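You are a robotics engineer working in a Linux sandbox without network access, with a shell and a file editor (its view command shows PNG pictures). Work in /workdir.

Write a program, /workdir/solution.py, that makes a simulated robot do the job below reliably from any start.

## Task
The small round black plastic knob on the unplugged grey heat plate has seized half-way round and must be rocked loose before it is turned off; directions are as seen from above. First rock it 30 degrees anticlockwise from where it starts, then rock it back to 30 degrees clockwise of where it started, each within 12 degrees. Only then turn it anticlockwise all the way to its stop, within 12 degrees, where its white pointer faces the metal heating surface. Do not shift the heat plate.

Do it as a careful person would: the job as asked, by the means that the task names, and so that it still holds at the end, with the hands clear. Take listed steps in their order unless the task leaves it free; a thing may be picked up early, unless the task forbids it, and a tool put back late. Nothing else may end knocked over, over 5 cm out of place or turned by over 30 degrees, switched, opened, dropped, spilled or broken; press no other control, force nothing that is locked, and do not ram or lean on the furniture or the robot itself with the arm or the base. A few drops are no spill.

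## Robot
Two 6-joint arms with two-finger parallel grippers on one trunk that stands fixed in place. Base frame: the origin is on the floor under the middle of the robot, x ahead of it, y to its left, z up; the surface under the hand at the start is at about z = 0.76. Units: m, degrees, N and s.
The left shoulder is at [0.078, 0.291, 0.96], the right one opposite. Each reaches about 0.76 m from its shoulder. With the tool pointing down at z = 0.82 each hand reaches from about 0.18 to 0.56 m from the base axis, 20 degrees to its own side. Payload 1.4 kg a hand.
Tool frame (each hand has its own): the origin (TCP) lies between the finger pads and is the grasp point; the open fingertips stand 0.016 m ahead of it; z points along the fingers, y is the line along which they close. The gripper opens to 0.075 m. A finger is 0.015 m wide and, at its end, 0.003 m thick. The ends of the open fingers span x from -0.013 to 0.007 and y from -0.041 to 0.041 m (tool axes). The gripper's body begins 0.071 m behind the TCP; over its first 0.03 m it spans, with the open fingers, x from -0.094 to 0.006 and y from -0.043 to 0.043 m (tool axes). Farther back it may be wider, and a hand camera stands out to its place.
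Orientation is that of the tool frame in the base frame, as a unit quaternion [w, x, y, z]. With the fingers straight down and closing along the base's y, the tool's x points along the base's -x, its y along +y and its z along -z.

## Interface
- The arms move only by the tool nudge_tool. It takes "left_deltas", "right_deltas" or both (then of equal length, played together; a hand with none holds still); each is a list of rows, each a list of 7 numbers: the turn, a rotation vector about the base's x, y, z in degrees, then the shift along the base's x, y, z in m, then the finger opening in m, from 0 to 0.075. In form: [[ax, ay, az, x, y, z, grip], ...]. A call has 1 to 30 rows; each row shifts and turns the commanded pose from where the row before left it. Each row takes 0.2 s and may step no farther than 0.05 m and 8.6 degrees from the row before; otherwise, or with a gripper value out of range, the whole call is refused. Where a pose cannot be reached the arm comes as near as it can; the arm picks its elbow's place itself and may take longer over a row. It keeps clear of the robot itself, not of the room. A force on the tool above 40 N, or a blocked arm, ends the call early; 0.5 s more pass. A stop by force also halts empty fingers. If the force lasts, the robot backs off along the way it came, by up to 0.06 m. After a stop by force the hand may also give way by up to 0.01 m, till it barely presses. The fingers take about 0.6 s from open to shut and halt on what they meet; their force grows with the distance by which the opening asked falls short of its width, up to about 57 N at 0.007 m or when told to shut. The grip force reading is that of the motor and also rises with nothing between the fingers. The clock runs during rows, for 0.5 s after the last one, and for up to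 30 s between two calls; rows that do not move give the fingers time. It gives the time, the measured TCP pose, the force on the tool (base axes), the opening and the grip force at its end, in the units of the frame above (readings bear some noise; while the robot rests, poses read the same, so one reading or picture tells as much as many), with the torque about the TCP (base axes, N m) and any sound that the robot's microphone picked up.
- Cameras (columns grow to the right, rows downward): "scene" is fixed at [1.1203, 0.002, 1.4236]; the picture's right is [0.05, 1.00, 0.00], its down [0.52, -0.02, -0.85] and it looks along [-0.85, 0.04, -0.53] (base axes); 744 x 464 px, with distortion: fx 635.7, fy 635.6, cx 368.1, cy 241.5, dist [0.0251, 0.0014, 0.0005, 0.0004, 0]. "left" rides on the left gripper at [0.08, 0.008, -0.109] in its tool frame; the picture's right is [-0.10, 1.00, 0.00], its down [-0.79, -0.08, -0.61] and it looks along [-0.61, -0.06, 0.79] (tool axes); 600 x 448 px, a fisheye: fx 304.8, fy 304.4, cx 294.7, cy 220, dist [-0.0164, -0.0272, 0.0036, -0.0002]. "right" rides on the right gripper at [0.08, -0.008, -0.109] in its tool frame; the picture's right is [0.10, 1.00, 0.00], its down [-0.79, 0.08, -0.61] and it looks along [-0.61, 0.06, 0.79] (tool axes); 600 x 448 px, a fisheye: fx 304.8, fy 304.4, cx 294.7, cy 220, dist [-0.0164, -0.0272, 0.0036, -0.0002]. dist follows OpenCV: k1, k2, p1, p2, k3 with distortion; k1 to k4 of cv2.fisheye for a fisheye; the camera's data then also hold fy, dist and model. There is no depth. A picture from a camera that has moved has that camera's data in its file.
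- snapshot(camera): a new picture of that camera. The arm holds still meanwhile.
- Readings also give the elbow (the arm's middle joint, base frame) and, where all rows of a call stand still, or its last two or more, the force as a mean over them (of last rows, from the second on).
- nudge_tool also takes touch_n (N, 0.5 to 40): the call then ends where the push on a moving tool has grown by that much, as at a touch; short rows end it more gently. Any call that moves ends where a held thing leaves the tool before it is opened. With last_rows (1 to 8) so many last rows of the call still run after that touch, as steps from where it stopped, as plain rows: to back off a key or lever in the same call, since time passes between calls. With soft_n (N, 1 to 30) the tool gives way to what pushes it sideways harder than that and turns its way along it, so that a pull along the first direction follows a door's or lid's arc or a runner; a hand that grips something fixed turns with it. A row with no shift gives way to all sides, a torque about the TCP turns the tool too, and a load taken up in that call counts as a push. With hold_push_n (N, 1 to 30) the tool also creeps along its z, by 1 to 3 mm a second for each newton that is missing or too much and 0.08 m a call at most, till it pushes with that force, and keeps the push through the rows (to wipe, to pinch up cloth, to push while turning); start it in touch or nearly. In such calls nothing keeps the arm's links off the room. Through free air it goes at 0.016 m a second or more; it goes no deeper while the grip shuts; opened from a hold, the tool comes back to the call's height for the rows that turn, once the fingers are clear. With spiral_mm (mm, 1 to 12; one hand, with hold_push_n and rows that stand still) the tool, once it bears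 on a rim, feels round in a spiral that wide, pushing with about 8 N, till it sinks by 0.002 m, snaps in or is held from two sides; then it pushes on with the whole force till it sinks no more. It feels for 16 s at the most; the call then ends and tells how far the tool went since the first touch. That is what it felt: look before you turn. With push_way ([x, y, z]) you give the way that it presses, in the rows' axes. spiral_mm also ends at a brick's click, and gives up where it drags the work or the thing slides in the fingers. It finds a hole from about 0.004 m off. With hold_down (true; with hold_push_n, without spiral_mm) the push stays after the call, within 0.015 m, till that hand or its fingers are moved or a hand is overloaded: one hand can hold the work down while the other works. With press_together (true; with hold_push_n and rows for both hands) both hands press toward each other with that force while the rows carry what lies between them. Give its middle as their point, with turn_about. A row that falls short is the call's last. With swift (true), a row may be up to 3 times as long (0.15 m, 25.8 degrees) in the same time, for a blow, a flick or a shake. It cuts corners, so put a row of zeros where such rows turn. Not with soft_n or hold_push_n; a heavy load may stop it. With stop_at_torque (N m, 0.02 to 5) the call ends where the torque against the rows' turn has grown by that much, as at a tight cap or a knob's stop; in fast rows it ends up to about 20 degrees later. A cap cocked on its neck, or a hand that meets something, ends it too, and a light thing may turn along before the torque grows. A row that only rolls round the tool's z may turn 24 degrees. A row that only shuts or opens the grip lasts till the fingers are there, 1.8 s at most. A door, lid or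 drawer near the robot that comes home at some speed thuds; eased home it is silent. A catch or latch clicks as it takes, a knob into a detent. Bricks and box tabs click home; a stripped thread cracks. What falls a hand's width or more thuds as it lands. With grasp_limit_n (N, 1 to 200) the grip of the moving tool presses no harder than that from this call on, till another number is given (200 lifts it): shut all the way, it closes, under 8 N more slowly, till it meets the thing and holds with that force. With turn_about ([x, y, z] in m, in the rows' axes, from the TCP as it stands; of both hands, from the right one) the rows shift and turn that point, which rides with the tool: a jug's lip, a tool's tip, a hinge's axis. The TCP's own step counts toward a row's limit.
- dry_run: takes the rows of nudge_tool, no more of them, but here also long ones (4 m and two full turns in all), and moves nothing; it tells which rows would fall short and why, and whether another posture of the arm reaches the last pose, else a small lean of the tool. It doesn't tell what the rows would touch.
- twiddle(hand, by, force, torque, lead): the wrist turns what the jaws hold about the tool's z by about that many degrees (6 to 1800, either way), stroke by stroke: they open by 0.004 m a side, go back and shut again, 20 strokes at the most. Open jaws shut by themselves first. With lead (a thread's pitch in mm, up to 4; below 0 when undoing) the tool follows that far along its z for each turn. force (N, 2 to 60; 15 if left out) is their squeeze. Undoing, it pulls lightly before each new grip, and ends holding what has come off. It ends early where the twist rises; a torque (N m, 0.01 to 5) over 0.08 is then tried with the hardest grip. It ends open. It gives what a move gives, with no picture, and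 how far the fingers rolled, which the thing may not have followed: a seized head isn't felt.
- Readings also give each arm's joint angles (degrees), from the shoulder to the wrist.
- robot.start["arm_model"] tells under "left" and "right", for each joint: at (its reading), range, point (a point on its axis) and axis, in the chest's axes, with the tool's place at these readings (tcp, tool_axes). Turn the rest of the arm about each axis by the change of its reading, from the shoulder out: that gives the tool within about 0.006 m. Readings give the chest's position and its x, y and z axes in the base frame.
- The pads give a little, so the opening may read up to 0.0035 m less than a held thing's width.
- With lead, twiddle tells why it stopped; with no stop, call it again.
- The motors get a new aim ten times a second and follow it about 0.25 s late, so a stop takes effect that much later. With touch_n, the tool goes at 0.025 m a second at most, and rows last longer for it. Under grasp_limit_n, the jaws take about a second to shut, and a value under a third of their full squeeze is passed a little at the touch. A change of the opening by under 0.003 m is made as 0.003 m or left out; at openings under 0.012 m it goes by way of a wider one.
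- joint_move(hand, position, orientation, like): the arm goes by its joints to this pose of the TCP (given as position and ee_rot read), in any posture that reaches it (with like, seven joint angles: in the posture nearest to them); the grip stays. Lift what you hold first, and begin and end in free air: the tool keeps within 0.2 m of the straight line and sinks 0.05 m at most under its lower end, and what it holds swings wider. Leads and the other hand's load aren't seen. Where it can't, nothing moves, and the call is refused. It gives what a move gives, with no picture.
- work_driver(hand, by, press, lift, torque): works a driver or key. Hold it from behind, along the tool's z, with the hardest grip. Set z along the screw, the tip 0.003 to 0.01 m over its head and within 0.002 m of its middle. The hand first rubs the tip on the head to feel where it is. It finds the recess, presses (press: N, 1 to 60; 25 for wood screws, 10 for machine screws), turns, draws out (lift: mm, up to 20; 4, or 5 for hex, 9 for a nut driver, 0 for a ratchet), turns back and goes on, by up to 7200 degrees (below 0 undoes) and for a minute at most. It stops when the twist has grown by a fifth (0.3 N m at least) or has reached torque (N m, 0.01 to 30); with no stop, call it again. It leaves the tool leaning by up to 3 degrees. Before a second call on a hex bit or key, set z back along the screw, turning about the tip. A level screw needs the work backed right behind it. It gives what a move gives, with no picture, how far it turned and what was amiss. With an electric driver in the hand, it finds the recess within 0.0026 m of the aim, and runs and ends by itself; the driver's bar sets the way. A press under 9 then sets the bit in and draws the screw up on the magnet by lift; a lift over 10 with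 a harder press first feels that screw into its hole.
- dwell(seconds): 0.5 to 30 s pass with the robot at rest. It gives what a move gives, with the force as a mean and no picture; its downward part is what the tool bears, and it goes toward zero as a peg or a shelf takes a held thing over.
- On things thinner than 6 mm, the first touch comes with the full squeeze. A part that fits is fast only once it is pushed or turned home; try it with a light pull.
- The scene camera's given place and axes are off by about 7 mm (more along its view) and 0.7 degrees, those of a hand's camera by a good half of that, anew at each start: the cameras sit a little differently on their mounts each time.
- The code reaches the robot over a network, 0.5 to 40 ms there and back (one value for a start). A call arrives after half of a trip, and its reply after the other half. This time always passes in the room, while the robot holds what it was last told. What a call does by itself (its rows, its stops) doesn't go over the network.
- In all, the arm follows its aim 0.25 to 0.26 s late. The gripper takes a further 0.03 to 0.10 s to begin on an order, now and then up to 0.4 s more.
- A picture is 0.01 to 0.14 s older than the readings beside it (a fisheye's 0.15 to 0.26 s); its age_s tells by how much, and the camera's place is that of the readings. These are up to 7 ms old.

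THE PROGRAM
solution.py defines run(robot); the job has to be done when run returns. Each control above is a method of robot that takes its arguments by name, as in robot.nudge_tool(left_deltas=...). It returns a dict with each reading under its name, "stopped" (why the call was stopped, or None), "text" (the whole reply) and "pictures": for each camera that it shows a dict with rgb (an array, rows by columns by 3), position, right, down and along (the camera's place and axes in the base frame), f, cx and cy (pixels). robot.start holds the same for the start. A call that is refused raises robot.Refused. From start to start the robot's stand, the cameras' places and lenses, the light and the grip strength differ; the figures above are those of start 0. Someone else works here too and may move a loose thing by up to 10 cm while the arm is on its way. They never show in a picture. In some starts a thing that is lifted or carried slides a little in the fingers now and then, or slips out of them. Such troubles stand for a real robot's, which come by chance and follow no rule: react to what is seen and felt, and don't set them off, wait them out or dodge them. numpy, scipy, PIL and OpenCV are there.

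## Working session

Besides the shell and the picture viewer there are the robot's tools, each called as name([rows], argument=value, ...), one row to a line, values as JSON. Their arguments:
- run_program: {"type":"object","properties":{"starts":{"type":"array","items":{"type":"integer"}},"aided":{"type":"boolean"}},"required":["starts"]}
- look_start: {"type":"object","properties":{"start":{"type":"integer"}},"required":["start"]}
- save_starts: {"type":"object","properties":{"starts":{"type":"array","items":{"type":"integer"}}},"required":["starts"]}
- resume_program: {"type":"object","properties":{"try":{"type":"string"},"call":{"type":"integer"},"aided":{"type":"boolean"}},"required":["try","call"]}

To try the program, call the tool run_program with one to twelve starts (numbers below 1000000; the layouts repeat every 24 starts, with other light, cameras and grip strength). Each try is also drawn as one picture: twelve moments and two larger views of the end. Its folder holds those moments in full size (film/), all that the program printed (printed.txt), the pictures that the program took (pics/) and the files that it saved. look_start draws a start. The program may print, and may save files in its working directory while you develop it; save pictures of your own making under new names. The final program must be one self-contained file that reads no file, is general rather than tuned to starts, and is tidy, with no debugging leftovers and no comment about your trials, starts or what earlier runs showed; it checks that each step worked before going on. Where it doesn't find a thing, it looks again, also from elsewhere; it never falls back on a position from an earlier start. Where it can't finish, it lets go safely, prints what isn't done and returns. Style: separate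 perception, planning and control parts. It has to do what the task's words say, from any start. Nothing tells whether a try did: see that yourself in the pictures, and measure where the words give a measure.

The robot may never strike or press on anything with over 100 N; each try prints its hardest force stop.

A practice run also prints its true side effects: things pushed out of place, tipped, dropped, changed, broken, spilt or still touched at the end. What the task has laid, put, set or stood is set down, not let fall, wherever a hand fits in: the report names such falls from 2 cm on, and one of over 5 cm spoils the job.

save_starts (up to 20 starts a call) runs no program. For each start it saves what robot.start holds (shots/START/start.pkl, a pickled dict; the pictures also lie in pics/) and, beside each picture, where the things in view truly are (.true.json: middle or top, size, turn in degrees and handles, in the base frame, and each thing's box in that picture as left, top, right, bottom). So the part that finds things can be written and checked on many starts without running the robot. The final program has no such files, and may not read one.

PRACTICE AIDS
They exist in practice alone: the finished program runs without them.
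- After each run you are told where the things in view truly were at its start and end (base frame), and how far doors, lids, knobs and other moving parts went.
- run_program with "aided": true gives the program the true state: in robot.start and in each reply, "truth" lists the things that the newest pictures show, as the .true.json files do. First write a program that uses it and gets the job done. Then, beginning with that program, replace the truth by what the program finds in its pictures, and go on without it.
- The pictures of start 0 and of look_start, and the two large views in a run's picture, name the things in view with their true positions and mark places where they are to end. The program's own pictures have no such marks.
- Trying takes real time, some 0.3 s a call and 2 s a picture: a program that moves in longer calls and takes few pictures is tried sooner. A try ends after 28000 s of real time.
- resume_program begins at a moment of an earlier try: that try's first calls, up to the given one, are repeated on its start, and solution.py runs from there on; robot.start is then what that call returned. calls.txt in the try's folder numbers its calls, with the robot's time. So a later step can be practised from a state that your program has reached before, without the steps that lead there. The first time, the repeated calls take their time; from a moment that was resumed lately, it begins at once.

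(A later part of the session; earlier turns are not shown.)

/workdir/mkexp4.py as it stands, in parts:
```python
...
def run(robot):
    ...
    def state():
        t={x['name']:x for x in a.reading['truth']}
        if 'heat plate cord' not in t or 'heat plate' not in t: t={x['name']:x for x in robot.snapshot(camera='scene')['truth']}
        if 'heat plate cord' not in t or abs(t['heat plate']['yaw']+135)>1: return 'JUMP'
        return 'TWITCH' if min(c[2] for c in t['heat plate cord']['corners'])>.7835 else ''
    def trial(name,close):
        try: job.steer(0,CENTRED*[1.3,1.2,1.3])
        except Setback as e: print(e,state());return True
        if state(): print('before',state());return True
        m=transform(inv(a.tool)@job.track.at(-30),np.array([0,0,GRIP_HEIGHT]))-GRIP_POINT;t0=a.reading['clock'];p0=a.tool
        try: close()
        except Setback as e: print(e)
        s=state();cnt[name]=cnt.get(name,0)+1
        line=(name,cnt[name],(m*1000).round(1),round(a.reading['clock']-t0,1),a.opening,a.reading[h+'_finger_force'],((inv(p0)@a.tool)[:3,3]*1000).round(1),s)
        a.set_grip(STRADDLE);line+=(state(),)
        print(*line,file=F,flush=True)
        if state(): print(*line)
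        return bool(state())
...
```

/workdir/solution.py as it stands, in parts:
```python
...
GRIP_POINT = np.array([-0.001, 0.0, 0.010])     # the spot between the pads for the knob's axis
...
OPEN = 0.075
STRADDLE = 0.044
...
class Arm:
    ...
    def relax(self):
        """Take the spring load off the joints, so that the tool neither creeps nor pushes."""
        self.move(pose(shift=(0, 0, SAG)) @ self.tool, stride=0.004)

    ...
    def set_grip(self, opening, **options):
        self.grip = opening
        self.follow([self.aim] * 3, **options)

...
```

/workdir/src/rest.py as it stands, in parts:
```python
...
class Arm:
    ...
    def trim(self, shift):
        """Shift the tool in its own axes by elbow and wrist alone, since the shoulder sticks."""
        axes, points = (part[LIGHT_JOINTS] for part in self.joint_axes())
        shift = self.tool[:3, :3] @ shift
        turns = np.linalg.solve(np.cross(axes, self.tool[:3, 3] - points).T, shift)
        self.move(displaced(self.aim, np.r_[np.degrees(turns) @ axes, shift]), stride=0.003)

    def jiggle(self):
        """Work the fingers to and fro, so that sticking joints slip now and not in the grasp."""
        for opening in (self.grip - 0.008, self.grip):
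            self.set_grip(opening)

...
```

View /workdir/runs/023_start0/film.png

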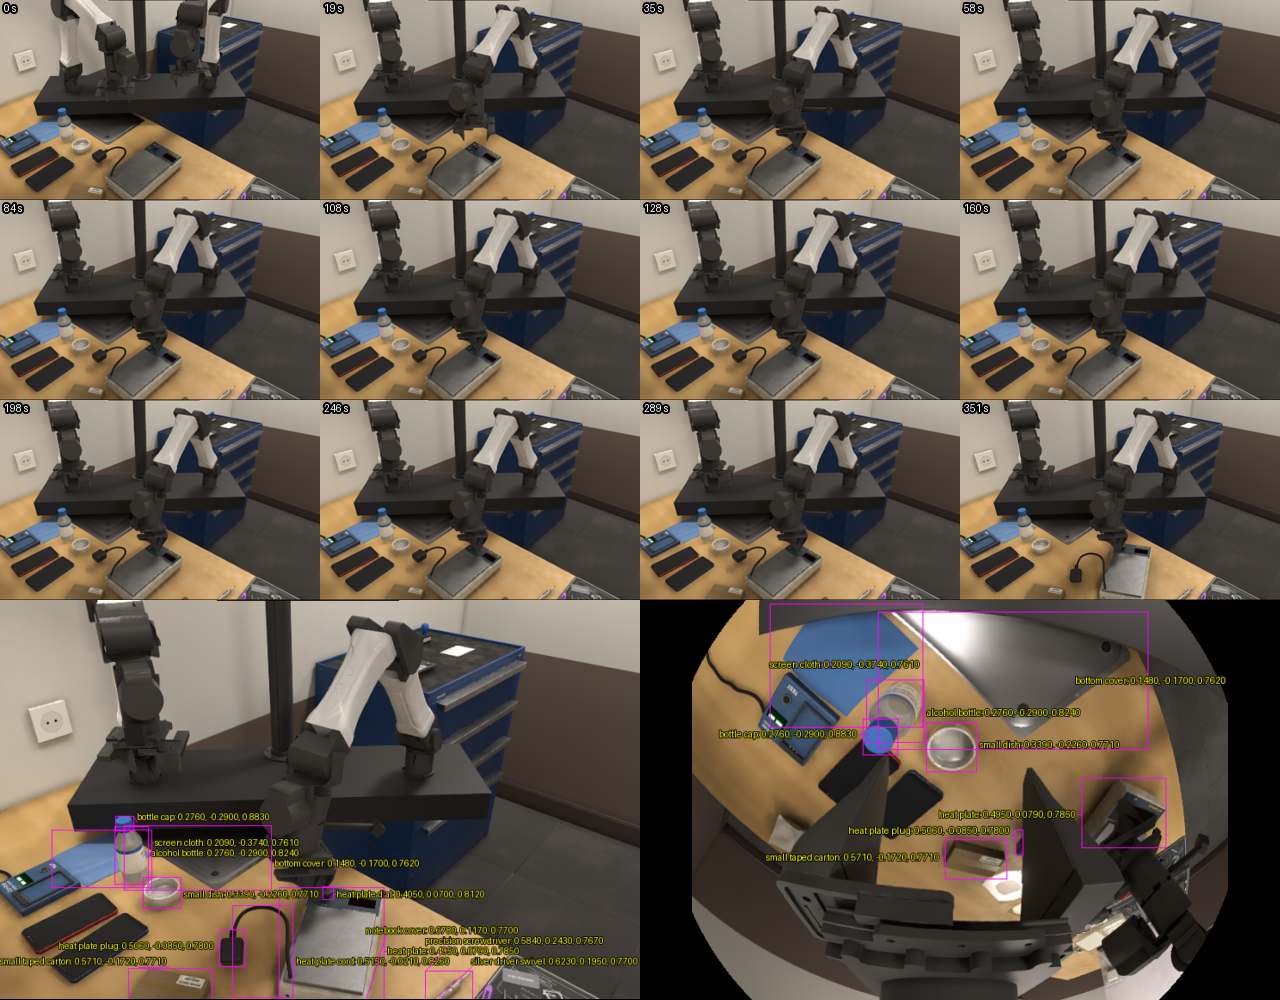

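```bash
cd /workdir && sed -e 's/def trial(name,close):/def trial(name,close,release):/' -e 's/a.set_grip(STRADDLE);line+=(state(),)/p1=a.tool;release();line+=(((inv(p1)@a.tool)[:3,3]*1000).round(1),"|",state(),)/' mkexp4.py > mkexp5.py && python mkexp5.py <<'EOF'
    def calm(): a.relax();a.relax();a.set_grip(OPEN);a.set_grip(STRADDLE)
    for k in range(40):
        GRIP_POINT[1]=.0012*(-1)**k
        if trial('off',lim(200),calm): break
EOF
tail -22 solution.py
```

```text
        if 'heat plate cord' not in t or abs(t['heat plate']['yaw']+135)>1: return 'JUMP'
        return 'TWITCH' if min(c[2] for c in t['heat plate cord']['corners'])>.7835 else ''
    def trial(name,close,release):
        try: job.steer(0,CENTRED*[1.3,1.2,1.3])
        except Setback as e: print(e,state());return True
        if state(): print('before',state());return True
        m=transform(inv(a.tool)@job.track.at(-30),np.array([0,0,GRIP_HEIGHT]))-GRIP_POINT;t0=a.reading['clock'];p0=a.tool
        try: close()
        except Setback as e: print(e)
        s=state();cnt[name]=cnt.get(name,0)+1
        line=(name,cnt[name],(m*1000).round(1),round(a.reading['clock']-t0,1),a.opening,a.reading[h+'_finger_force'],((inv(p0)@a.tool)[:3,3]*1000).round(1),s)
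        p1=a.tool;release();line+=(((inv(p1)@a.tool)[:3,3]*1000).round(1),"|",state(),)
        print(*line,file=F,flush=True)
        if state(): print(*line)
        return bool(state())
    lim=lambda n:(lambda:a.set_grip(0.,grasp_limit_n=n))
    def calm(): a.relax();a.relax();a.set_grip(OPEN);a.set_grip(STRADDLE)
    for k in range(40):
        GRIP_POINT[1]=.0012*(-1)**k
        if trial('off',lim(200),calm): break

    print(cnt)
```

run_program(starts=[0,1,2,4], aided=true)

```text
start 0: the program ran to its end; ended at 489 s after 402 calls; force stops 0; side effects: heat plate was pushed out of place; heat plate cord was pushed out of place; picture: runs/024_start0/film.png
truly, at the start (base frame, m): heat plate dial middle [0.405, 0.045, 0.812], turned to 90.0 degrees (shut 0.0, open 180.0); bottle cap middle [0.276, -0.29, 0.883], turned -135.0 degrees; bottom cover middle [0.148, -0.17, 0.762], turned -133.0 degrees; heat plate plug middle [0.417, -0.148, 0.781], turned -136.0 degrees; small dish middle [0.339, -0.226, 0.771], turned -135.0 degrees; heat plate cord middle [0.459, -0.083, 0.813]; alcohol bottle middle [0.276, -0.29, 0.824], turned -135.0 degrees; heat plate middle [0.488, 0.007, 0.785], turned -135.0 degrees; screen cloth middle [0.209, -0.374, 0.761], its own corners [[0.211, -0.273, 0.761], [0.113, -0.37, 0.761], [0.206, -0.471, 0.761], [0.304, -0.374, 0.761]], 100% lying open; phone middle [0.46, -0.304, 0.764], turned -131.0 degrees; phone middle [0.4, -0.371, 0.764], turned -138.0 degrees; small taped carton middle [0.571, -0.172, 0.771], turned -107.0 degrees; precision screwdriver middle [0.584, 0.243, 0.767], turned 39.0 degrees; silver driver swivel middle [0.623, 0.195, 0.77], turned to -0.0 degrees (shut 0.0,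 open 360.0); test key middle [0.266, -0.461, 0.776], slid to -0.0 (shut 0.0, open 0.002); battery tester middle [0.304, -0.46, 0.771], turned -135.0 degrees
truly, at the end (base frame, m): heat plate dial middle [0.41, 0.07, 0.812], turned to 88.8 degrees (shut 0.0, open 180.0); heat plate middle [0.5, 0.075, 0.785], turned -107.0 degrees; bottle cap middle [0.276, -0.29, 0.883], turned -135.0 degrees; heat plate cord middle [0.515, -0.025, 0.823]; heat plate plug middle [0.501, -0.094, 0.781], turned -102.0 degrees; alcohol bottle middle [0.276, -0.29, 0.824], turned -135.0 degrees; small dish middle [0.339, -0.226, 0.771], turned -135.0 degrees; bottom cover middle [0.148, -0.17, 0.762], turned -133.0 degrees; silver driver swivel middle [0.623, 0.195, 0.77], turned to -0.0 degrees (shut 0.0, open 360.0); precision screwdriver middle [0.584, 0.243, 0.767], turned 39.0 degrees; screen cloth middle [0.209, -0.374, 0.761], its own corners [[0.211, -0.273, 0.761], [0.113, -0.37, 0.761], [0.206, -0.471, 0.761], [0.304, -0.374, 0.761]], 100% lying open; small taped carton middle [0.571, -0.172, 0.771], turned -107.0 degrees; memory stick middle [0.669, 0.125, 0.775], turned -134.0 degrees; notebook cover middle [0.676, 0.119, 0.77], turned to -0.0 degrees (shut 0.0, open 180.0); notebook middle [0.676, 0.119, 0.765], turned -144.0 degrees; earbud case lid middle [0.69, 0.083, 0.788], turned to -0.0 degrees (shut 0.0, open 105.0)
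truly, parts that move: heat plate dial turns from 0 (shut) to 180 (open) degrees: 90 at the start, 88.8 to 90 on the way, 88.8 at the end; silver driver swivel turns from 0 (shut) to 360 (open) degrees: -0 at the start, -0 to -0 on the way, -0 at the end; test key slides from 0 (shut) to 2 (open) mm: -0 at the start, -0 to -0 on the way, -0 at the end; notebook cover turns from 0 (shut) to 180 (open) degrees: -0 at the start, -0 to -0 on the way, -0 at the end; earbud case lid turns from 0 (shut) to 105 (open) degrees: -0 at the start, -0 to -0 on the way, -0 at the end
off 19 [-0.1  0.4 -0.3] 1.8 0.0228 57.1 [-0.4  1.3  0.1]  [-0.4 -0.3 -3.1] | JUMP
{'off': 19}

start 1: the program ran to its end; ended at 581 s after 490 calls; force stops 0; side effects: heat plate plug tipped; heat plate was pushed out of place; heat plate cord was pushed out of place; heat dial is still touched; picture: runs/024_start1/film.png
truly, at the start (base frame, m): heat plate dial middle [0.441, 0.009, 0.812], turned to 90.0 degrees (shut 0.0, open 180.0); heat plate plug middle [0.453, -0.183, 0.781], turned -136.0 degrees; heat plate cord middle [0.494, -0.118, 0.813]; bottle cap middle [0.311, -0.325, 0.883], turned -135.0 degrees; small dish middle [0.375, -0.262, 0.771], turned -135.0 degrees; alcohol bottle middle [0.311, -0.325, 0.824], turned -135.0 degrees; heat plate middle [0.523, -0.028, 0.785], turned -135.0 degrees; phone middle [0.495, -0.339, 0.764], turned -131.0 degrees; small taped carton middle [0.606, -0.207, 0.771], turned -107.0 degrees; bottom cover middle [0.184, -0.205, 0.762], turned -133.0 degrees; phone middle [0.435, -0.407, 0.764], turned -138.0 degrees; screen cloth middle [0.244, -0.409, 0.761], its own corners [[0.246, -0.308, 0.761], [0.148, -0.405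, 0.761], [0.241, -0.506, 0.761], [0.339, -0.41, 0.761]], 100% lying open; sealed antistatic bag middle [0.712, -0.118, 0.762]; tester contact pins middle [0.383, -0.503, 0.778], slid to -0.0 (shut 0.0, open 0.002); battery tester middle [0.339, -0.495, 0.771], turned -135.0 degrees; test key middle [0.301, -0.496, 0.776], slid to -0.0 (shut 0.0, open 0.002)
truly, at the end (base frame, m): heat plate dial middle [0.454, 0.02, 0.812], turned to 86.9 degrees (shut 0.0, open 180.0); heat plate middle [0.544, 0.028, 0.785], turned -106.0 degrees; heat plate cord middle [0.564, -0.074, 0.831]; bottle cap middle [0.311, -0.325, 0.883], turned -135.0 degrees; heat plate plug middle [0.541, -0.134, 0.779], turned -98.0 degrees; alcohol bottle middle [0.311, -0.325, 0.824], turned -135.0 degrees; bottom cover middle [0.184, -0.205, 0.762], turned -133.0 degrees; small dish middle [0.375, -0.262, 0.771], turned -135.0 degrees; silver driver swivel middle [0.658, 0.16, 0.77], turned to -0.0 degrees (shut 0.0, open 360.0); precision screwdriver middle [0.619, 0.207, 0.767], turned 39.0 degrees; memory stick middle [0.702, 0.09, 0.775], turned -135.0 degrees; notebook cover middle [0.711, 0.087, 0.77], turned to -0.0 degrees (shut 0.0, open 180.0); small taped carton middle [0.606, -0.207, 0.771], turned -107.0 degrees; notebook middle [0.711, 0.087, 0.765], turned -142.0 degrees; earbud case lid middle [0.723, 0.049, 0.788], turned to -0.0 degrees (shut 0.0, open 105.0); earbud case middle [0.723, 0.049, 0.777], turned -146.0 degrees
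truly, parts that move: heat plate dial turns from 0 (shut) to 180 (open) degrees: 90 at the start, 86.9 to 90 on the way, 86.9 at the end; tester contact pins slides from 0 (shut) to 2 (open) mm: -0 at the start, -0 to -0 on the way, -0 at the end; test key slides from 0 (shut) to 2 (open) mm: -0 at the start, -0 to -0 on the way, -0 at the end; silver driver swivel turns from 0 (shut) to 360 (open) degrees: -0 at the start, -0 to -0 on the way, -0 at the end; notebook cover turns from 0 (shut) to 180 (open) degrees: -0 at the start, -0 to -0 on the way, -0 at the end; earbud case lid turns from 0 (shut) to 105 (open) degrees: -0 at the start, -0 to -0 on the way, -0 at the end
off 25 [0.1 0.2 0. ] 1.7 0.023 57.3 [-0.1  0.8 -0.1]  [ 1.3  5.7 -0.8] | JUMP
{'off': 25}

start 2: the program ran to its end; ended at 155 s after 121 calls; force stops 0; side effects: none; picture: runs/024_start2/film.png
truly, at the start (base frame, m): heat plate dial middle [0.476, -0.026, 0.812], turned to 90.0 degrees (shut 0.0, open 180.0); bottle cap middle [0.347, -0.361, 0.883], turned -135.0 degrees; bottom cover middle [0.219, -0.24, 0.762], turned -133.0 degrees; heat plate plug middle [0.488, -0.219, 0.781], turned -136.0 degrees; alcohol bottle middle [0.347, -0.361, 0.824], turned -135.0 degrees; heat plate cord middle [0.53, -0.154, 0.813]; small dish middle [0.41, -0.297, 0.771], turned -135.0 degrees; heat plate middle [0.559, -0.063, 0.785], turned -135.0 degrees; precision screwdriver middle [0.654, 0.172, 0.767], turned 39.0 degrees; screen cloth middle [0.28, -0.445, 0.761], its own corners [[0.282, -0.344, 0.761], [0.184, -0.44, 0.761], [0.277, -0.541, 0.761], [0.375, -0.445, 0.761]], 100% lying open; silver driver swivel middle [0.693, 0.124, 0.77], turned to -0.0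 degrees (shut 0.0, open 360.0); phone middle [0.53, -0.375, 0.764], turned -131.0 degrees; phone middle [0.47, -0.442, 0.764], turned -138.0 degrees; small taped carton middle [0.641, -0.242, 0.771], turned -107.0 degrees; tweezers leg middle [0.707, 0.234, 0.768], turned to -0.0 degrees (shut 0.0, open 5.0); memory stick middle [0.737, 0.047, 0.775], turned -132.0 degrees
truly, at the end (base frame, m): heat plate dial middle [0.477, -0.024, 0.812], turned to 89.9 degrees (shut 0.0, open 180.0); heat plate middle [0.561, -0.058, 0.785], turned -133.0 degrees; heat plate cord middle [0.53, -0.155, 0.818]; heat plate plug middle [0.489, -0.22, 0.781], turned -133.0 degrees; silver driver swivel middle [0.693, 0.124, 0.77], turned to -0.0 degrees (shut 0.0, open 360.0); precision screwdriver middle [0.654, 0.172, 0.767], turned 39.0 degrees; notebook cover middle [0.736, 0.029, 0.77], turned to -0.0 degrees (shut 0.0, open 180.0); notebook middle [0.736, 0.029, 0.765], turned -139.0 degrees; small taped carton middle [0.641, -0.242, 0.771], turned -107.0 degrees; memory stick middle [0.737, 0.047, 0.775], turned -132.0 degrees; small dish middle [0.41, -0.297, 0.771], turned -135.0 degrees; earbud case lid middle [0.759, 0.006, 0.788], turned to -0.0 degrees (shut 0.0, open 105.0); earbud case middle [0.759, 0.006, 0.777], turned -143.0 degrees; sealed antistatic bag middle [0.747, -0.153, 0.762]; bottom cover middle [0.219, -0.24, 0.762], turned -133.0 degrees; toothbrush middle [0.729, 0.188, 0.77], turned -30.0 degrees
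truly, parts that move: heat plate dial turns from 0 (shut) to 180 (open) degrees: 90 at the start, 89.9 to 90 on the way, 89.9 at the end; silver driver swivel turns from 0 (shut) to 360 (open) degrees: -0 at the start, -0 to -0 on the way, -0 at the end; tweezers leg turns from 0 (shut) to 5 (open) degrees: -0 at the start, -0 to -0 on the way, -0 at the end; test key slides from 0 (shut) to 2 (open) mm: -0 at the start, -0 to -0 on the way, -0 at the end; notebook cover turns from 0 (shut) to 180 (open) degrees: -0 at the start, -0 to -0 on the way, -0 at the end; earbud case lid turns from 0 (shut) to 105 (open) degrees: -0 at the start, -0 to -0 on the way, -0 at the end
off 3 [0.6 0.3 1.1] 1.9 0.0229 56.3 [-0.2  0.3  0. ]  [ 0.3 -0.3 -1.1] | JUMP
{'off': 3}

start 4: the program ran to its end; ended at 407 s after 338 calls; force stops 0; side effects: none; picture: runs/024_start4/film.png
truly, at the start (base frame, m): heat plate dial middle [0.441, 0.009, 0.812], turned to 90.0 degrees (shut 0.0, open 180.0); bottle cap middle [0.311, -0.325, 0.883], turned -135.0 degrees; heat plate cord middle [0.494, -0.118, 0.813]; heat plate plug middle [0.453, -0.183, 0.781], turned -136.0 degrees; small dish middle [0.375, -0.262, 0.771], turned -135.0 degrees; alcohol bottle middle [0.311, -0.325, 0.824], turned -135.0 degrees; bottom cover middle [0.184, -0.205, 0.762], turned -133.0 degrees; heat plate middle [0.523, -0.028, 0.785], turned -135.0 degrees; phone middle [0.495, -0.339, 0.764], turned -131.0 degrees; small taped carton middle [0.606, -0.207, 0.771], turned -107.0 degrees; screen cloth middle [0.244, -0.409, 0.761], its own corners [[0.247, -0.308, 0.761], [0.148, -0.405, 0.761], [0.241, -0.506, 0.761], [0.34, -0.41, 0.761]], 100% lying open; phone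 middle [0.435, -0.407, 0.764], turned -138.0 degrees; precision screwdriver middle [0.619, 0.208, 0.767], turned 39.0 degrees; opening card middle [0.6, 0.324, 0.763], turned -110.0 degrees; test key middle [0.301, -0.496, 0.776], slid to -0.0 (shut 0.0, open 0.002); battery tester middle [0.34, -0.495, 0.771], turned -135.0 degrees
truly, at the end (base frame, m): heat plate dial middle [0.442, 0.011, 0.812], turned to 87.7 degrees (shut 0.0, open 180.0); heat plate middle [0.528, -0.018, 0.785], turned -129.0 degrees; heat plate cord middle [0.503, -0.123, 0.825]; bottle cap middle [0.311, -0.325, 0.883], turned -135.0 degrees; heat plate plug middle [0.46, -0.187, 0.78], turned -127.0 degrees; alcohol bottle middle [0.311, -0.325, 0.824], turned -135.0 degrees; bottom cover middle [0.184, -0.205, 0.762], turned -133.0 degrees; small dish middle [0.375, -0.262, 0.771], turned -135.0 degrees; silver driver swivel middle [0.658, 0.16, 0.77], turned to -0.0 degrees (shut 0.0, open 360.0); precision screwdriver middle [0.619, 0.208, 0.767], turned 39.0 degrees; notebook cover middle [0.701, 0.064, 0.77], turned to -0.0 degrees (shut 0.0, open 180.0); notebook middle [0.701, 0.064, 0.765], turned -139.0 degrees; memory stick middle [0.702, 0.082, 0.775], turned -132.0 degrees; small taped carton middle [0.606, -0.207, 0.771], turned -107.0 degrees; earbud case lid middle [0.724, 0.041, 0.788], turned to -0.0 degrees (shut 0.0, open 105.0); earbud case middle [0.724, 0.041, 0.777], turned -143.0 degrees
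truly, parts that move: heat plate dial turns from 0 (shut) to 180 (open) degrees: 90 at the start, 87.7 to 90 on the way, 87.7 at the end; test key slides from 0 (shut) to 2 (open) mm: -0 at the start, -0 to -0 on the way, -0 at the end; notebook cover turns from 0 (shut) to 180 (open) degrees: -0 at the start, -0 to -0 on the way, -0 at the end; earbud case lid turns from 0 (shut) to 105 (open) degrees: -0 at the start, -0 to -0 on the way, -0 at the end; silver driver swivel turns from 0 (shut) to 360 (open) degrees: -0 at the start, -0 to -0 on the way, -0 at the end
off 19 [0.7 0.2 0.5] 1.8 0.0229 58.5 [-0.3  0.4  0.1]  [-0.4 -0.5 -1.3] | JUMP
{'off': 19}
```

```bash
cd /workdir && for s in 2 4; do tail -8 runs/024_start$s/calls.txt | cut -c1-200; done; tail -3 runs/024_start*/dev.txt; cat > solution.py <<'EOF'
def run(robot):
    def show(r):
        t={x['name']:x for x in r['truth']}
        print(r.get('clock'),t.get('heat plate',{}).get('yaw'),t.get('heat plate',{}).get('centre'),t.get('heat plate cord',{}).get('corners'),r.get('right_grip_width'))
    show(robot.start)
    for _ in range(8): show(robot.dwell(seconds=.5))
EOF
```

```text
114 145.9 s nudge_tool
115 147.6 s nudge_tool
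116 147.7 s snapshot
117 149.5 s nudge_tool
118 150.6 s nudge_tool
119 151.7 s nudge_tool
120 153.7 s nudge_tool
121 155.4 s nudge_tool
331 398.2 s nudge_tool
332 399.7 s nudge_tool
333 399.7 s snapshot
334 401.5 s nudge_tool
335 402.6 s nudge_tool
336 403.7 s nudge_tool
337 405.6 s nudge_tool
338 407.4 s nudge_tooltail: option used in invalid context -- 3
```

resume_program(try="024_start2", call=120, aided=true)

```text
start 2: the program ran to its end; ended at 162 s after 8 calls; force stops 0; side effects: none; picture: runs/025_start2/film.png
truly, at the start (base frame, m): heat plate dial middle [0.476, -0.026, 0.812], turned to 90.0 degrees (shut 0.0, open 180.0); bottle cap middle [0.347, -0.361, 0.883], turned -135.0 degrees; bottom cover middle [0.219, -0.24, 0.762], turned -133.0 degrees; heat plate plug middle [0.488, -0.219, 0.781], turned -136.0 degrees; alcohol bottle middle [0.347, -0.361, 0.824], turned -135.0 degrees; heat plate cord middle [0.53, -0.154, 0.813]; small dish middle [0.41, -0.297, 0.771], turned -135.0 degrees; heat plate middle [0.559, -0.063, 0.785], turned -135.0 degrees; precision screwdriver middle [0.654, 0.172, 0.767], turned 39.0 degrees; screen cloth middle [0.28, -0.445, 0.761], its own corners [[0.282, -0.344, 0.761], [0.184, -0.44, 0.761], [0.277, -0.541, 0.761], [0.375, -0.445, 0.761]], 100% lying open; silver driver swivel middle [0.693, 0.124, 0.77], turned to -0.0 degrees (shut 0.0, open 360.0); phone middle [0.53, -0.375, 0.764], turned -131.0 degrees; phone middle [0.47, -0.442, 0.764], turned -138.0 degrees; small taped carton middle [0.641, -0.242, 0.771], turned -107.0 degrees; tweezers leg middle [0.707, 0.234, 0.768], turned to -0.0 degrees (shut 0.0, open 5.0); memory stick middle [0.737, 0.047, 0.775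], turned -132.0 degrees
truly, at the end (base frame, m): heat plate dial middle [0.477, -0.024, 0.812], turned to 89.9 degrees (shut 0.0, open 180.0); heat plate middle [0.561, -0.058, 0.785], turned -133.0 degrees; heat plate cord middle [0.53, -0.155, 0.818]; heat plate plug middle [0.489, -0.22, 0.781], turned -133.0 degrees; silver driver swivel middle [0.693, 0.124, 0.77], turned to -0.0 degrees (shut 0.0, open 360.0); precision screwdriver middle [0.654, 0.172, 0.767], turned 39.0 degrees; notebook cover middle [0.736, 0.029, 0.77], turned to -0.0 degrees (shut 0.0, open 180.0); notebook middle [0.736, 0.029, 0.765], turned -139.0 degrees; small taped carton middle [0.641, -0.242, 0.771], turned -107.0 degrees; memory stick middle [0.737, 0.047, 0.775], turned -132.0 degrees; small dish middle [0.41, -0.297, 0.771], turned -135.0 degrees; earbud case lid middle [0.759, 0.006, 0.788], turned to -0.0 degrees (shut 0.0, open 105.0); earbud case middle [0.759, 0.006, 0.777], turned -143.0 degrees; sealed antistatic bag middle [0.747, -0.153, 0.762]; bottom cover middle [0.219, -0.24, 0.762], turned -133.0 degrees; toothbrush middle [0.729, 0.188, 0.77], turned -30.0 degrees
truly, parts that move: heat plate dial turns from 0 (shut) to 180 (open) degrees: 90 at the start, 89.9 to 90 on the way, 89.9 at the end; silver driver swivel turns from 0 (shut) to 360 (open) degrees: -0 at the start, -0 to -0 on the way, -0 at the end; tweezers leg turns from 0 (shut) to 5 (open) degrees: -0 at the start, -0 to -0 on the way, -0 at the end; test key slides from 0 (shut) to 2 (open) mm: -0 at the start, -0 to -0 on the way, -0 at the end; notebook cover turns from 0 (shut) to 180 (open) degrees: -0 at the start, -0 to -0 on the way, -0 at the end; earbud case lid turns from 0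 (shut) to 105 (open) degrees: -0 at the start, -0 to -0 on the way, -0 at the end
153.7 -133.0 [0.561, -0.058, 0.785] [[0.612, -0.173, 0.784], [0.605, -0.165, 0.808], [0.46, -0.157, 0.809], [0.468, -0.2, 0.796]] 0.075
154.7 -133.0 [0.561, -0.058, 0.785] [[0.612, -0.173, 0.784], [0.605, -0.165, 0.808], [0.46, -0.157, 0.809], [0.468, -0.2, 0.796]] 0.075
155.7 -133.0 [0.561, -0.058, 0.785] [[0.612, -0.173, 0.784], [0.605, -0.165, 0.808], [0.46, -0.157, 0.809], [0.468, -0.2, 0.796]] 0.075
156.8 -133.0 [0.561, -0.058, 0.785] [[0.612, -0.173, 0.784], [0.605, -0.165, 0.808], [0.46, -0.157, 0.809], [0.468, -0.2, 0.796]] 0.075
157.8 -133.0 [0.561, -0.058, 0.785] [[0.612, -0.173, 0.784], [0.605, -0.165, 0.808], [0.46, -0.157, 0.809], [0.468, -0.2, 0.796]] 0.075
158.8 -133.0 [0.561, -0.058, 0.785] [[0.612, -0.173, 0.784], [0.605, -0.165, 0.808], [0.46, -0.157, 0.809], [0.468, -0.2, 0.796]] 0.075
159.8 -133.0 [0.561, -0.058, 0.785] [[0.612, -0.173, 0.784], [0.605, -0.165, 0.808], [0.46, -0.157, 0.809], [0.468, -0.2, 0.796]] 0.075
160.9 -133.0 [0.561, -0.058, 0.785] [[0.612, -0.173, 0.784], [0.605, -0.165, 0.808], [0.46, -0.157, 0.809], [0.468, -0.2, 0.796]] 0.075
161.9 -133.0 [0.561, -0.058, 0.785] [[0.612, -0.173, 0.784], [0.605, -0.165, 0.808], [0.46, -0.157, 0.809], [0.468, -0.2, 0.796]] 0.075
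```

```bash
cd /workdir && python mkexp5.py <<'EOF'
    def close(): a.set_grip(0.,grasp_limit_n=200)
    def calm():
        a.set_grip(0.,grasp_limit_n=25);f=a.reading[h+'_finger_force']
        if state(): print('at easing',state())
        if cnt['hyb']==1: print('force',f)
        a.relax();a.set_grip(STRADDLE)
    for k in range(60):
        if trial('hyb',close,calm): break
        a.trim(np.array([0,rng.uniform(-.0008,.0008),0]));a.jiggle()
EOF
```

```text
(no output)
```

run_program(starts=[0,1,2,4,5], aided=true)

```text
start 0: the program ran to its end; ended at 950 s after 732 calls; force stops 0; side effects: none; picture: runs/026_start0/film.png
truly, at the start (base frame, m): heat plate dial middle [0.405, 0.045, 0.812], turned to 90.0 degrees (shut 0.0, open 180.0); bottle cap middle [0.276, -0.29, 0.883], turned -135.0 degrees; bottom cover middle [0.148, -0.17, 0.762], turned -133.0 degrees; heat plate plug middle [0.417, -0.148, 0.781], turned -136.0 degrees; small dish middle [0.339, -0.226, 0.771], turned -135.0 degrees; heat plate cord middle [0.459, -0.083, 0.813]; alcohol bottle middle [0.276, -0.29, 0.824], turned -135.0 degrees; heat plate middle [0.488, 0.007, 0.785], turned -135.0 degrees; screen cloth middle [0.209, -0.374, 0.761], its own corners [[0.211, -0.273, 0.761], [0.113, -0.37, 0.761], [0.206, -0.471, 0.761], [0.304, -0.374, 0.761]], 100% lying open; phone middle [0.46, -0.304, 0.764], turned -131.0 degrees; phone middle [0.4, -0.371, 0.764], turned -138.0 degrees; small taped carton middle [0.571, -0.172, 0.771], turned -107.0 degrees; precision screwdriver middle [0.584, 0.243, 0.767], turned 39.0 degrees; silver driver swivel middle [0.623, 0.195, 0.77], turned to -0.0 degrees (shut 0.0, open 360.0); test key middle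 [0.266, -0.461, 0.776], slid to -0.0 (shut 0.0, open 0.002); battery tester middle [0.304, -0.46, 0.771], turned -135.0 degrees
truly, at the end (base frame, m): heat plate dial middle [0.404, 0.044, 0.812], turned to 88.0 degrees (shut 0.0, open 180.0); heat plate middle [0.487, 0.007, 0.785], turned -135.0 degrees; bottle cap middle [0.276, -0.29, 0.883], turned -135.0 degrees; heat plate cord middle [0.459, -0.083, 0.813]; alcohol bottle middle [0.276, -0.29, 0.824], turned -135.0 degrees; heat plate plug middle [0.417, -0.148, 0.781], turned -136.0 degrees; small dish middle [0.339, -0.226, 0.771], turned -135.0 degrees; bottom cover middle [0.148, -0.17, 0.762], turned -133.0 degrees; silver driver swivel middle [0.623, 0.195, 0.77], turned to -0.0 degrees (shut 0.0, open 360.0); precision screwdriver middle [0.584, 0.243, 0.767], turned 39.0 degrees; notebook cover middle [0.665, 0.1, 0.77], turned to -0.0 degrees (shut 0.0, open 180.0); notebook middle [0.665, 0.1, 0.765], turned -140.0 degrees; screen cloth middle [0.209, -0.374, 0.761], its own corners [[0.211, -0.273, 0.761], [0.113, -0.37, 0.761], [0.206, -0.471, 0.761], [0.304, -0.374, 0.761]], 100% lying open; memory stick middle [0.666, 0.117, 0.775], turned -132.0 degrees; small taped carton middle [0.571, -0.172, 0.771], turned -107.0 degrees; earbud case lid middle [0.689, 0.076, 0.788], turned to -0.0 degrees (shut 0.0, open 105.0)
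truly, parts that move: heat plate dial turns from 0 (shut) to 180 (open) degrees: 90 at the start, 88 to 90 on the way, 88 at the end; silver driver swivel turns from 0 (shut) to 360 (open) degrees: -0 at the start, -0 to -0 on the way, -0 at the end; test key slides from 0 (shut) to 2 (open) mm: -0 at the start, -0 to -0 on the way, -0 at the end; notebook cover turns from 0 (shut) to 180 (open) degrees: -0 at the start, -0 to -0 on the way, -0 at the end; earbud case lid turns from 0 (shut) to 105 (open) degrees: -0 at the start, -0 to -0 on the way, -0 at the end
force 24.5
{'hyb': 60}

start 1: the program ran to its end; ended at 261 s after 201 calls; force stops 0; side effects: heat plate was pushed out of place; heat plate cord was pushed out of place; picture: runs/026_start1/film.png
truly, at the start (base frame, m): heat plate dial middle [0.441, 0.009, 0.812], turned to 90.0 degrees (shut 0.0, open 180.0); heat plate plug middle [0.453, -0.183, 0.781], turned -136.0 degrees; heat plate cord middle [0.494, -0.118, 0.813]; bottle cap middle [0.311, -0.325, 0.883], turned -135.0 degrees; small dish middle [0.375, -0.262, 0.771], turned -135.0 degrees; alcohol bottle middle [0.311, -0.325, 0.824], turned -135.0 degrees; heat plate middle [0.523, -0.028, 0.785], turned -135.0 degrees; phone middle [0.495, -0.339, 0.764], turned -131.0 degrees; small taped carton middle [0.606, -0.207, 0.771], turned -107.0 degrees; bottom cover middle [0.184, -0.205, 0.762], turned -133.0 degrees; phone middle [0.435, -0.407, 0.764], turned -138.0 degrees; screen cloth middle [0.244, -0.409, 0.761], its own corners [[0.246, -0.308, 0.761], [0.148, -0.405, 0.761], [0.241, -0.506, 0.761], [0.339, -0.41, 0.761]], 100% lying open; sealed antistatic bag middle [0.712, -0.118, 0.762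]; tester contact pins middle [0.383, -0.503, 0.778], slid to -0.0 (shut 0.0, open 0.002); battery tester middle [0.339, -0.495, 0.771], turned -135.0 degrees; test key middle [0.301, -0.496, 0.776], slid to -0.0 (shut 0.0, open 0.002)
truly, at the end (base frame, m): heat plate dial middle [0.434, 0.037, 0.812], turned to 88.7 degrees (shut 0.0, open 180.0); heat plate middle [0.525, 0.048, 0.785], turned -103.0 degrees; heat plate cord middle [0.546, -0.052, 0.824]; bottle cap middle [0.311, -0.325, 0.883], turned -135.0 degrees; heat plate plug middle [0.537, -0.122, 0.78], turned -97.0 degrees; alcohol bottle middle [0.311, -0.325, 0.824], turned -135.0 degrees; bottom cover middle [0.184, -0.205, 0.762], turned -133.0 degrees; small dish middle [0.375, -0.262, 0.771], turned -135.0 degrees; precision screwdriver middle [0.619, 0.207, 0.767], turned 39.0 degrees; silver driver swivel middle [0.658, 0.16, 0.77], turned to -0.0 degrees (shut 0.0, open 360.0); small taped carton middle [0.606, -0.207, 0.771], turned -107.0 degrees; memory stick middle [0.706, 0.087, 0.775], turned -134.0 degrees; notebook cover middle [0.711, 0.081, 0.77], turned to -0.0 degrees (shut 0.0, open 180.0); notebook middle [0.711, 0.081, 0.765], turned -145.0 degrees; screen cloth middle [0.244, -0.409, 0.761], its own corners [[0.246, -0.308, 0.761], [0.148, -0.405, 0.761], [0.241, -0.506, 0.761], [0.339, -0.41, 0.761]], 100% lying open; earbud case lid middle [0.728, 0.045, 0.788], turned to -0.0 degrees (shut 0.0, open 105.0)
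truly, parts that move: heat plate dial turns from 0 (shut) to 180 (open) degrees: 90 at the start, 88.7 to 90 on the way, 88.7 at the end; tester contact pins slides from 0 (shut) to 2 (open) mm: -0 at the start, -0 to -0 on the way, -0 at the end; test key slides from 0 (shut) to 2 (open) mm: -0 at the start, -0 to -0 on the way, -0 at the end; silver driver swivel turns from 0 (shut) to 360 (open) degrees: -0 at the start, -0 to -0 on the way, -0 at the end; notebook cover turns from 0 (shut) to 180 (open) degrees: -0 at the start, -0 to -0 on the way, -0 at the end; earbud case lid turns from 0 (shut) to 105 (open) degrees: -0 at the start, -0 to -0 on the way, -0 at the end
force 24.3
hyb 19 [-1.1  0.2 -0.2] 1.8 0.023 57.0 [ 0.   0.2 -0. ]  [ 2.4 -1.4 -0.6] | JUMP
{'hyb': 19}

start 2: the program ran to its end; ended at 258 s after 196 calls; force stops 0; side effects: heat plate was pushed out of place; heat plate cord was pushed out of place; picture: runs/026_start2/film.png
truly, at the start (base frame, m): heat plate dial middle [0.476, -0.026, 0.812], turned to 90.0 degrees (shut 0.0, open 180.0); bottle cap middle [0.347, -0.361, 0.883], turned -135.0 degrees; bottom cover middle [0.219, -0.24, 0.762], turned -133.0 degrees; heat plate plug middle [0.488, -0.219, 0.781], turned -136.0 degrees; alcohol bottle middle [0.347, -0.361, 0.824], turned -135.0 degrees; heat plate cord middle [0.53, -0.154, 0.813]; small dish middle [0.41, -0.297, 0.771], turned -135.0 degrees; heat plate middle [0.559, -0.063, 0.785], turned -135.0 degrees; precision screwdriver middle [0.654, 0.172, 0.767], turned 39.0 degrees; screen cloth middle [0.28, -0.445, 0.761], its own corners [[0.282, -0.344, 0.761], [0.184, -0.44, 0.761], [0.277, -0.541, 0.761], [0.375, -0.445, 0.761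]], 100% lying open; silver driver swivel middle [0.693, 0.124, 0.77], turned to -0.0 degrees (shut 0.0, open 360.0); phone middle [0.53, -0.375, 0.764], turned -131.0 degrees; phone middle [0.47, -0.442, 0.764], turned -138.0 degrees; small taped carton middle [0.641, -0.242, 0.771], turned -107.0 degrees; tweezers leg middle [0.707, 0.234, 0.768], turned to -0.0 degrees (shut 0.0, open 5.0); memory stick middle [0.737, 0.047, 0.775], turned -132.0 degrees
truly, at the end (base frame, m): heat plate dial middle [0.479, -0.011, 0.812], turned to 92.1 degrees (shut 0.0, open 180.0); heat plate middle [0.569, -0.003, 0.785], turned -106.0 degrees; heat plate cord middle [0.588, -0.106, 0.826]; heat plate plug middle [0.579, -0.17, 0.78], turned -91.0 degrees; precision screwdriver middle [0.654, 0.172, 0.767], turned 39.0 degrees; silver driver swivel middle [0.693, 0.124, 0.77], turned to -0.0 degrees (shut 0.0, open 360.0); small taped carton middle [0.641, -0.242, 0.771], turned -107.0 degrees; memory stick middle [0.738, 0.052, 0.775], turned -133.0 degrees; notebook cover middle [0.742, 0.048, 0.77], turned to -0.0 degrees (shut 0.0, open 180.0); notebook middle [0.742, 0.048, 0.765], turned -141.0 degrees; small dish middle [0.41, -0.297, 0.771], turned -135.0 degrees; earbud case lid middle [0.76, 0.011, 0.788], turned to -0.0 degrees (shut 0.0, open 105.0); earbud case middle [0.76, 0.011, 0.777], turned -144.0 degrees; sealed antistatic bag middle [0.747, -0.153, 0.762]; toothbrush middle [0.729, 0.188, 0.77], turned -30.0 degrees; bottom cover middle [0.219, -0.24, 0.762], turned -133.0 degrees
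truly, parts that move: heat plate dial turns from 0 (shut) to 180 (open) degrees: 90 at the start, 89.6 to 92.1 on the way, 92.1 at the end; silver driver swivel turns from 0 (shut) to 360 (open) degrees: -0 at the start, -0 to -0 on the way, -0 at the end; tweezers leg turns from 0 (shut) to 5 (open) degrees: -0 at the start, -0 to -0 on the way, -0 at the end; test key slides from 0 (shut) to 2 (open) mm: -0 at the start, -0 to -0 on the way, -0 at the end; notebook cover turns from 0 (shut) to 180 (open) degrees: -0 at the start, -0 to -0 on the way, -0 at the end; earbud case lid turns from 0 (shut) to 105 (open) degrees: -0 at the start, -0 to -0 on the way, -0 at the end
force 24.1
hyb 11 [0.7 0.3 0.5] 1.8 0.0229 55.5 [ 0.1  0.1 -0. ]  [ 1.9  4.1 -0.3] | JUMP
{'hyb': 11}

start 4: the program ran to its end; ended at 402 s after 317 calls; force stops 0; side effects: heat plate was pushed out of place; heat plate cord was pushed out of place; picture: runs/026_start4/film.png
truly, at the start (base frame, m): heat plate dial middle [0.441, 0.009, 0.812], turned to 90.0 degrees (shut 0.0, open 180.0); bottle cap middle [0.311, -0.325, 0.883], turned -135.0 degrees; heat plate cord middle [0.494, -0.118, 0.813]; heat plate plug middle [0.453, -0.183, 0.781], turned -136.0 degrees; small dish middle [0.375, -0.262, 0.771], turned -135.0 degrees; alcohol bottle middle [0.311, -0.325, 0.824], turned -135.0 degrees; bottom cover middle [0.184, -0.205, 0.762], turned -133.0 degrees; heat plate middle [0.523, -0.028, 0.785], turned -135.0 degrees; phone middle [0.495, -0.339, 0.764], turned -131.0 degrees; small taped carton middle [0.606, -0.207, 0.771], turned -107.0 degrees; screen cloth middle [0.244, -0.409, 0.761], its own corners [[0.247, -0.308, 0.761], [0.148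, -0.405, 0.761], [0.241, -0.506, 0.761], [0.34, -0.41, 0.761]], 100% lying open; phone middle [0.435, -0.407, 0.764], turned -138.0 degrees; precision screwdriver middle [0.619, 0.208, 0.767], turned 39.0 degrees; opening card middle [0.6, 0.324, 0.763], turned -110.0 degrees; test key middle [0.301, -0.496, 0.776], slid to -0.0 (shut 0.0, open 0.002); battery tester middle [0.34, -0.495, 0.771], turned -135.0 degrees
truly, at the end (base frame, m): heat plate dial middle [0.436, 0.035, 0.812], turned to 89.1 degrees (shut 0.0, open 180.0); heat plate middle [0.525, 0.048, 0.785], turned -102.0 degrees; heat plate cord middle [0.548, -0.049, 0.82]; bottle cap middle [0.311, -0.325, 0.883], turned -135.0 degrees; heat plate plug middle [0.545, -0.12, 0.781], turned -97.0 degrees; alcohol bottle middle [0.311, -0.325, 0.824], turned -135.0 degrees; bottom cover middle [0.184, -0.205, 0.762], turned -133.0 degrees; small dish middle [0.375, -0.262, 0.771], turned -135.0 degrees; silver driver swivel middle [0.658, 0.16, 0.77], turned to -0.0 degrees (shut 0.0, open 360.0); precision screwdriver middle [0.619, 0.208, 0.767], turned 39.0 degrees; small taped carton middle [0.606, -0.207, 0.771], turned -107.0 degrees; memory stick middle [0.704, 0.087, 0.776], turned -133.0 degrees; notebook cover middle [0.711, 0.085, 0.771], turned to -0.0 degrees (shut 0.0, open 180.0); notebook middle [0.711, 0.085, 0.765], turned -144.0 degrees; earbud case lid middle [0.725, 0.046, 0.788], turned to -0.0 degrees (shut 0.0, open 105.0); earbud case middle [0.725, 0.046, 0.777], turned -146.0 degrees
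truly, parts that move: heat plate dial turns from 0 (shut) to 180 (open) degrees: 90 at the start, 88.4 to 90 on the way, 89.1 at the end; test key slides from 0 (shut) to 2 (open) mm: -0 at the start, -0 to -0 on the way, -0 at the end; notebook cover turns from 0 (shut) to 180 (open) degrees: -0 at the start, -0 to -0 on the way, -0 at the end; earbud case lid turns from 0 (shut) to 105 (open) degrees: -0 at the start, -0 to -0 on the way, -0 at the end; silver driver swivel turns from 0 (shut) to 360 (open) degrees: -0 at the start, -0 to -0 on the way, -0 at the end
force 25.2
hyb 22 [-0.5  0.3 -0.2] 1.8 0.0229 57.7 [-0.1  0.2 -0.1]  [ 0.9  1.  -0.5] | JUMP
{'hyb': 22}

start 5: the program ran to its end; ended at 324 s after 261 calls; force stops 0; side effects: heat plate plug tipped; heat plate was pushed out of place; heat plate cord was pushed out of place; heat dial is still touched; picture: runs/026_start5/film.png
truly, at the start (base frame, m): heat plate dial middle [0.476, -0.026, 0.812], turned to 90.0 degrees (shut 0.0, open 180.0); bottle cap middle [0.346, -0.361, 0.883], turned -135.0 degrees; bottom cover middle [0.219, -0.24, 0.762], turned -133.0 degrees; heat plate plug middle [0.488, -0.219, 0.781], turned -136.0 degrees; alcohol bottle middle [0.346, -0.361, 0.824], turned -135.0 degrees; heat plate cord middle [0.53, -0.154, 0.813]; small dish middle [0.41, -0.297, 0.771], turned -135.0 degrees; heat plate middle [0.559, -0.064, 0.785], turned -135.0 degrees; precision screwdriver middle [0.654, 0.172, 0.767], turned 39.0 degrees; opening card middle [0.635, 0.288, 0.763], turned -110.0 degrees; silver driver swivel middle [0.694, 0.124, 0.77], turned to -0.0 degrees (shut 0.0, open 360.0); screen cloth middle [0.28, -0.445, 0.761], its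 own corners [[0.282, -0.344, 0.761], [0.183, -0.44, 0.761], [0.277, -0.542, 0.761], [0.375, -0.445, 0.761]], 100% lying open; phone middle [0.53, -0.375, 0.764], turned -131.0 degrees; tweezers leg middle [0.707, 0.233, 0.768], turned to -0.0 degrees (shut 0.0, open 5.0); phone middle [0.47, -0.442, 0.764], turned -138.0 degrees; toothbrush middle [0.729, 0.188, 0.77], turned -31.0 degrees
truly, at the end (base frame, m): heat plate dial middle [0.472, -0.009, 0.812], turned to 100.8 degrees (shut 0.0, open 180.0); heat plate middle [0.546, 0.043, 0.785], turned -75.0 degrees; heat plate cord middle [0.612, -0.041, 0.83]; heat plate plug middle [0.609, -0.127, 0.776], turned -85.0 degrees; precision screwdriver middle [0.654, 0.172, 0.767], turned 39.0 degrees; silver driver swivel middle [0.694, 0.124, 0.77], turned to -0.0 degrees (shut 0.0, open 360.0); notebook cover middle [0.738, 0.05, 0.77], turned to -0.0 degrees (shut 0.0, open 180.0); notebook middle [0.738, 0.05, 0.765], turned -148.0 degrees; memory stick middle [0.736, 0.055, 0.775], turned -140.0 degrees; small taped carton middle [0.641, -0.243, 0.771], turned -107.0 degrees; small dish middle [0.41, -0.297, 0.771], turned -135.0 degrees; earbud case lid middle [0.755, 0.012, 0.788], turned to -0.0 degrees (shut 0.0, open 105.0); earbud case middle [0.755, 0.012, 0.777], turned -149.0 degrees; sealed antistatic bag middle [0.747, -0.154, 0.762]; bottom cover middle [0.219, -0.24, 0.762], turned -133.0 degrees; toothbrush middle [0.729, 0.188, 0.77], turned -30.0 degrees
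truly, parts that move: heat plate dial turns from 0 (shut) to 180 (open) degrees: 90 at the start, 89.7 to 100.8 on the way, 100.8 at the end; silver driver swivel turns from 0 (shut) to 360 (open) degrees: -0 at the start, -0 to -0 on the way, -0 at the end; tweezers leg turns from 0 (shut) to 5 (open) degrees: -0 at the start, -0 to -0 on the way, -0 at the end; test key slides from 0 (shut) to 2 (open) mm: -0 at the start, -0 to -0 on the way, -0 at the end; notebook cover turns from 0 (shut) to 180 (open) degrees: -0 at the start, -0 to -0 on the way, -0 at the end; earbud case lid turns from 0 (shut) to 105 (open) degrees: -0 at the start, -0 to -0 on the way, -0 at the end
force 25.3
hyb 13 [-1.2  0.5 -0.7] 2.2 0.023 58.1 [-0.7  0.4 -1.1]  [ 2.9  5.2 -1.2] | JUMP
{'hyb': 13}
```

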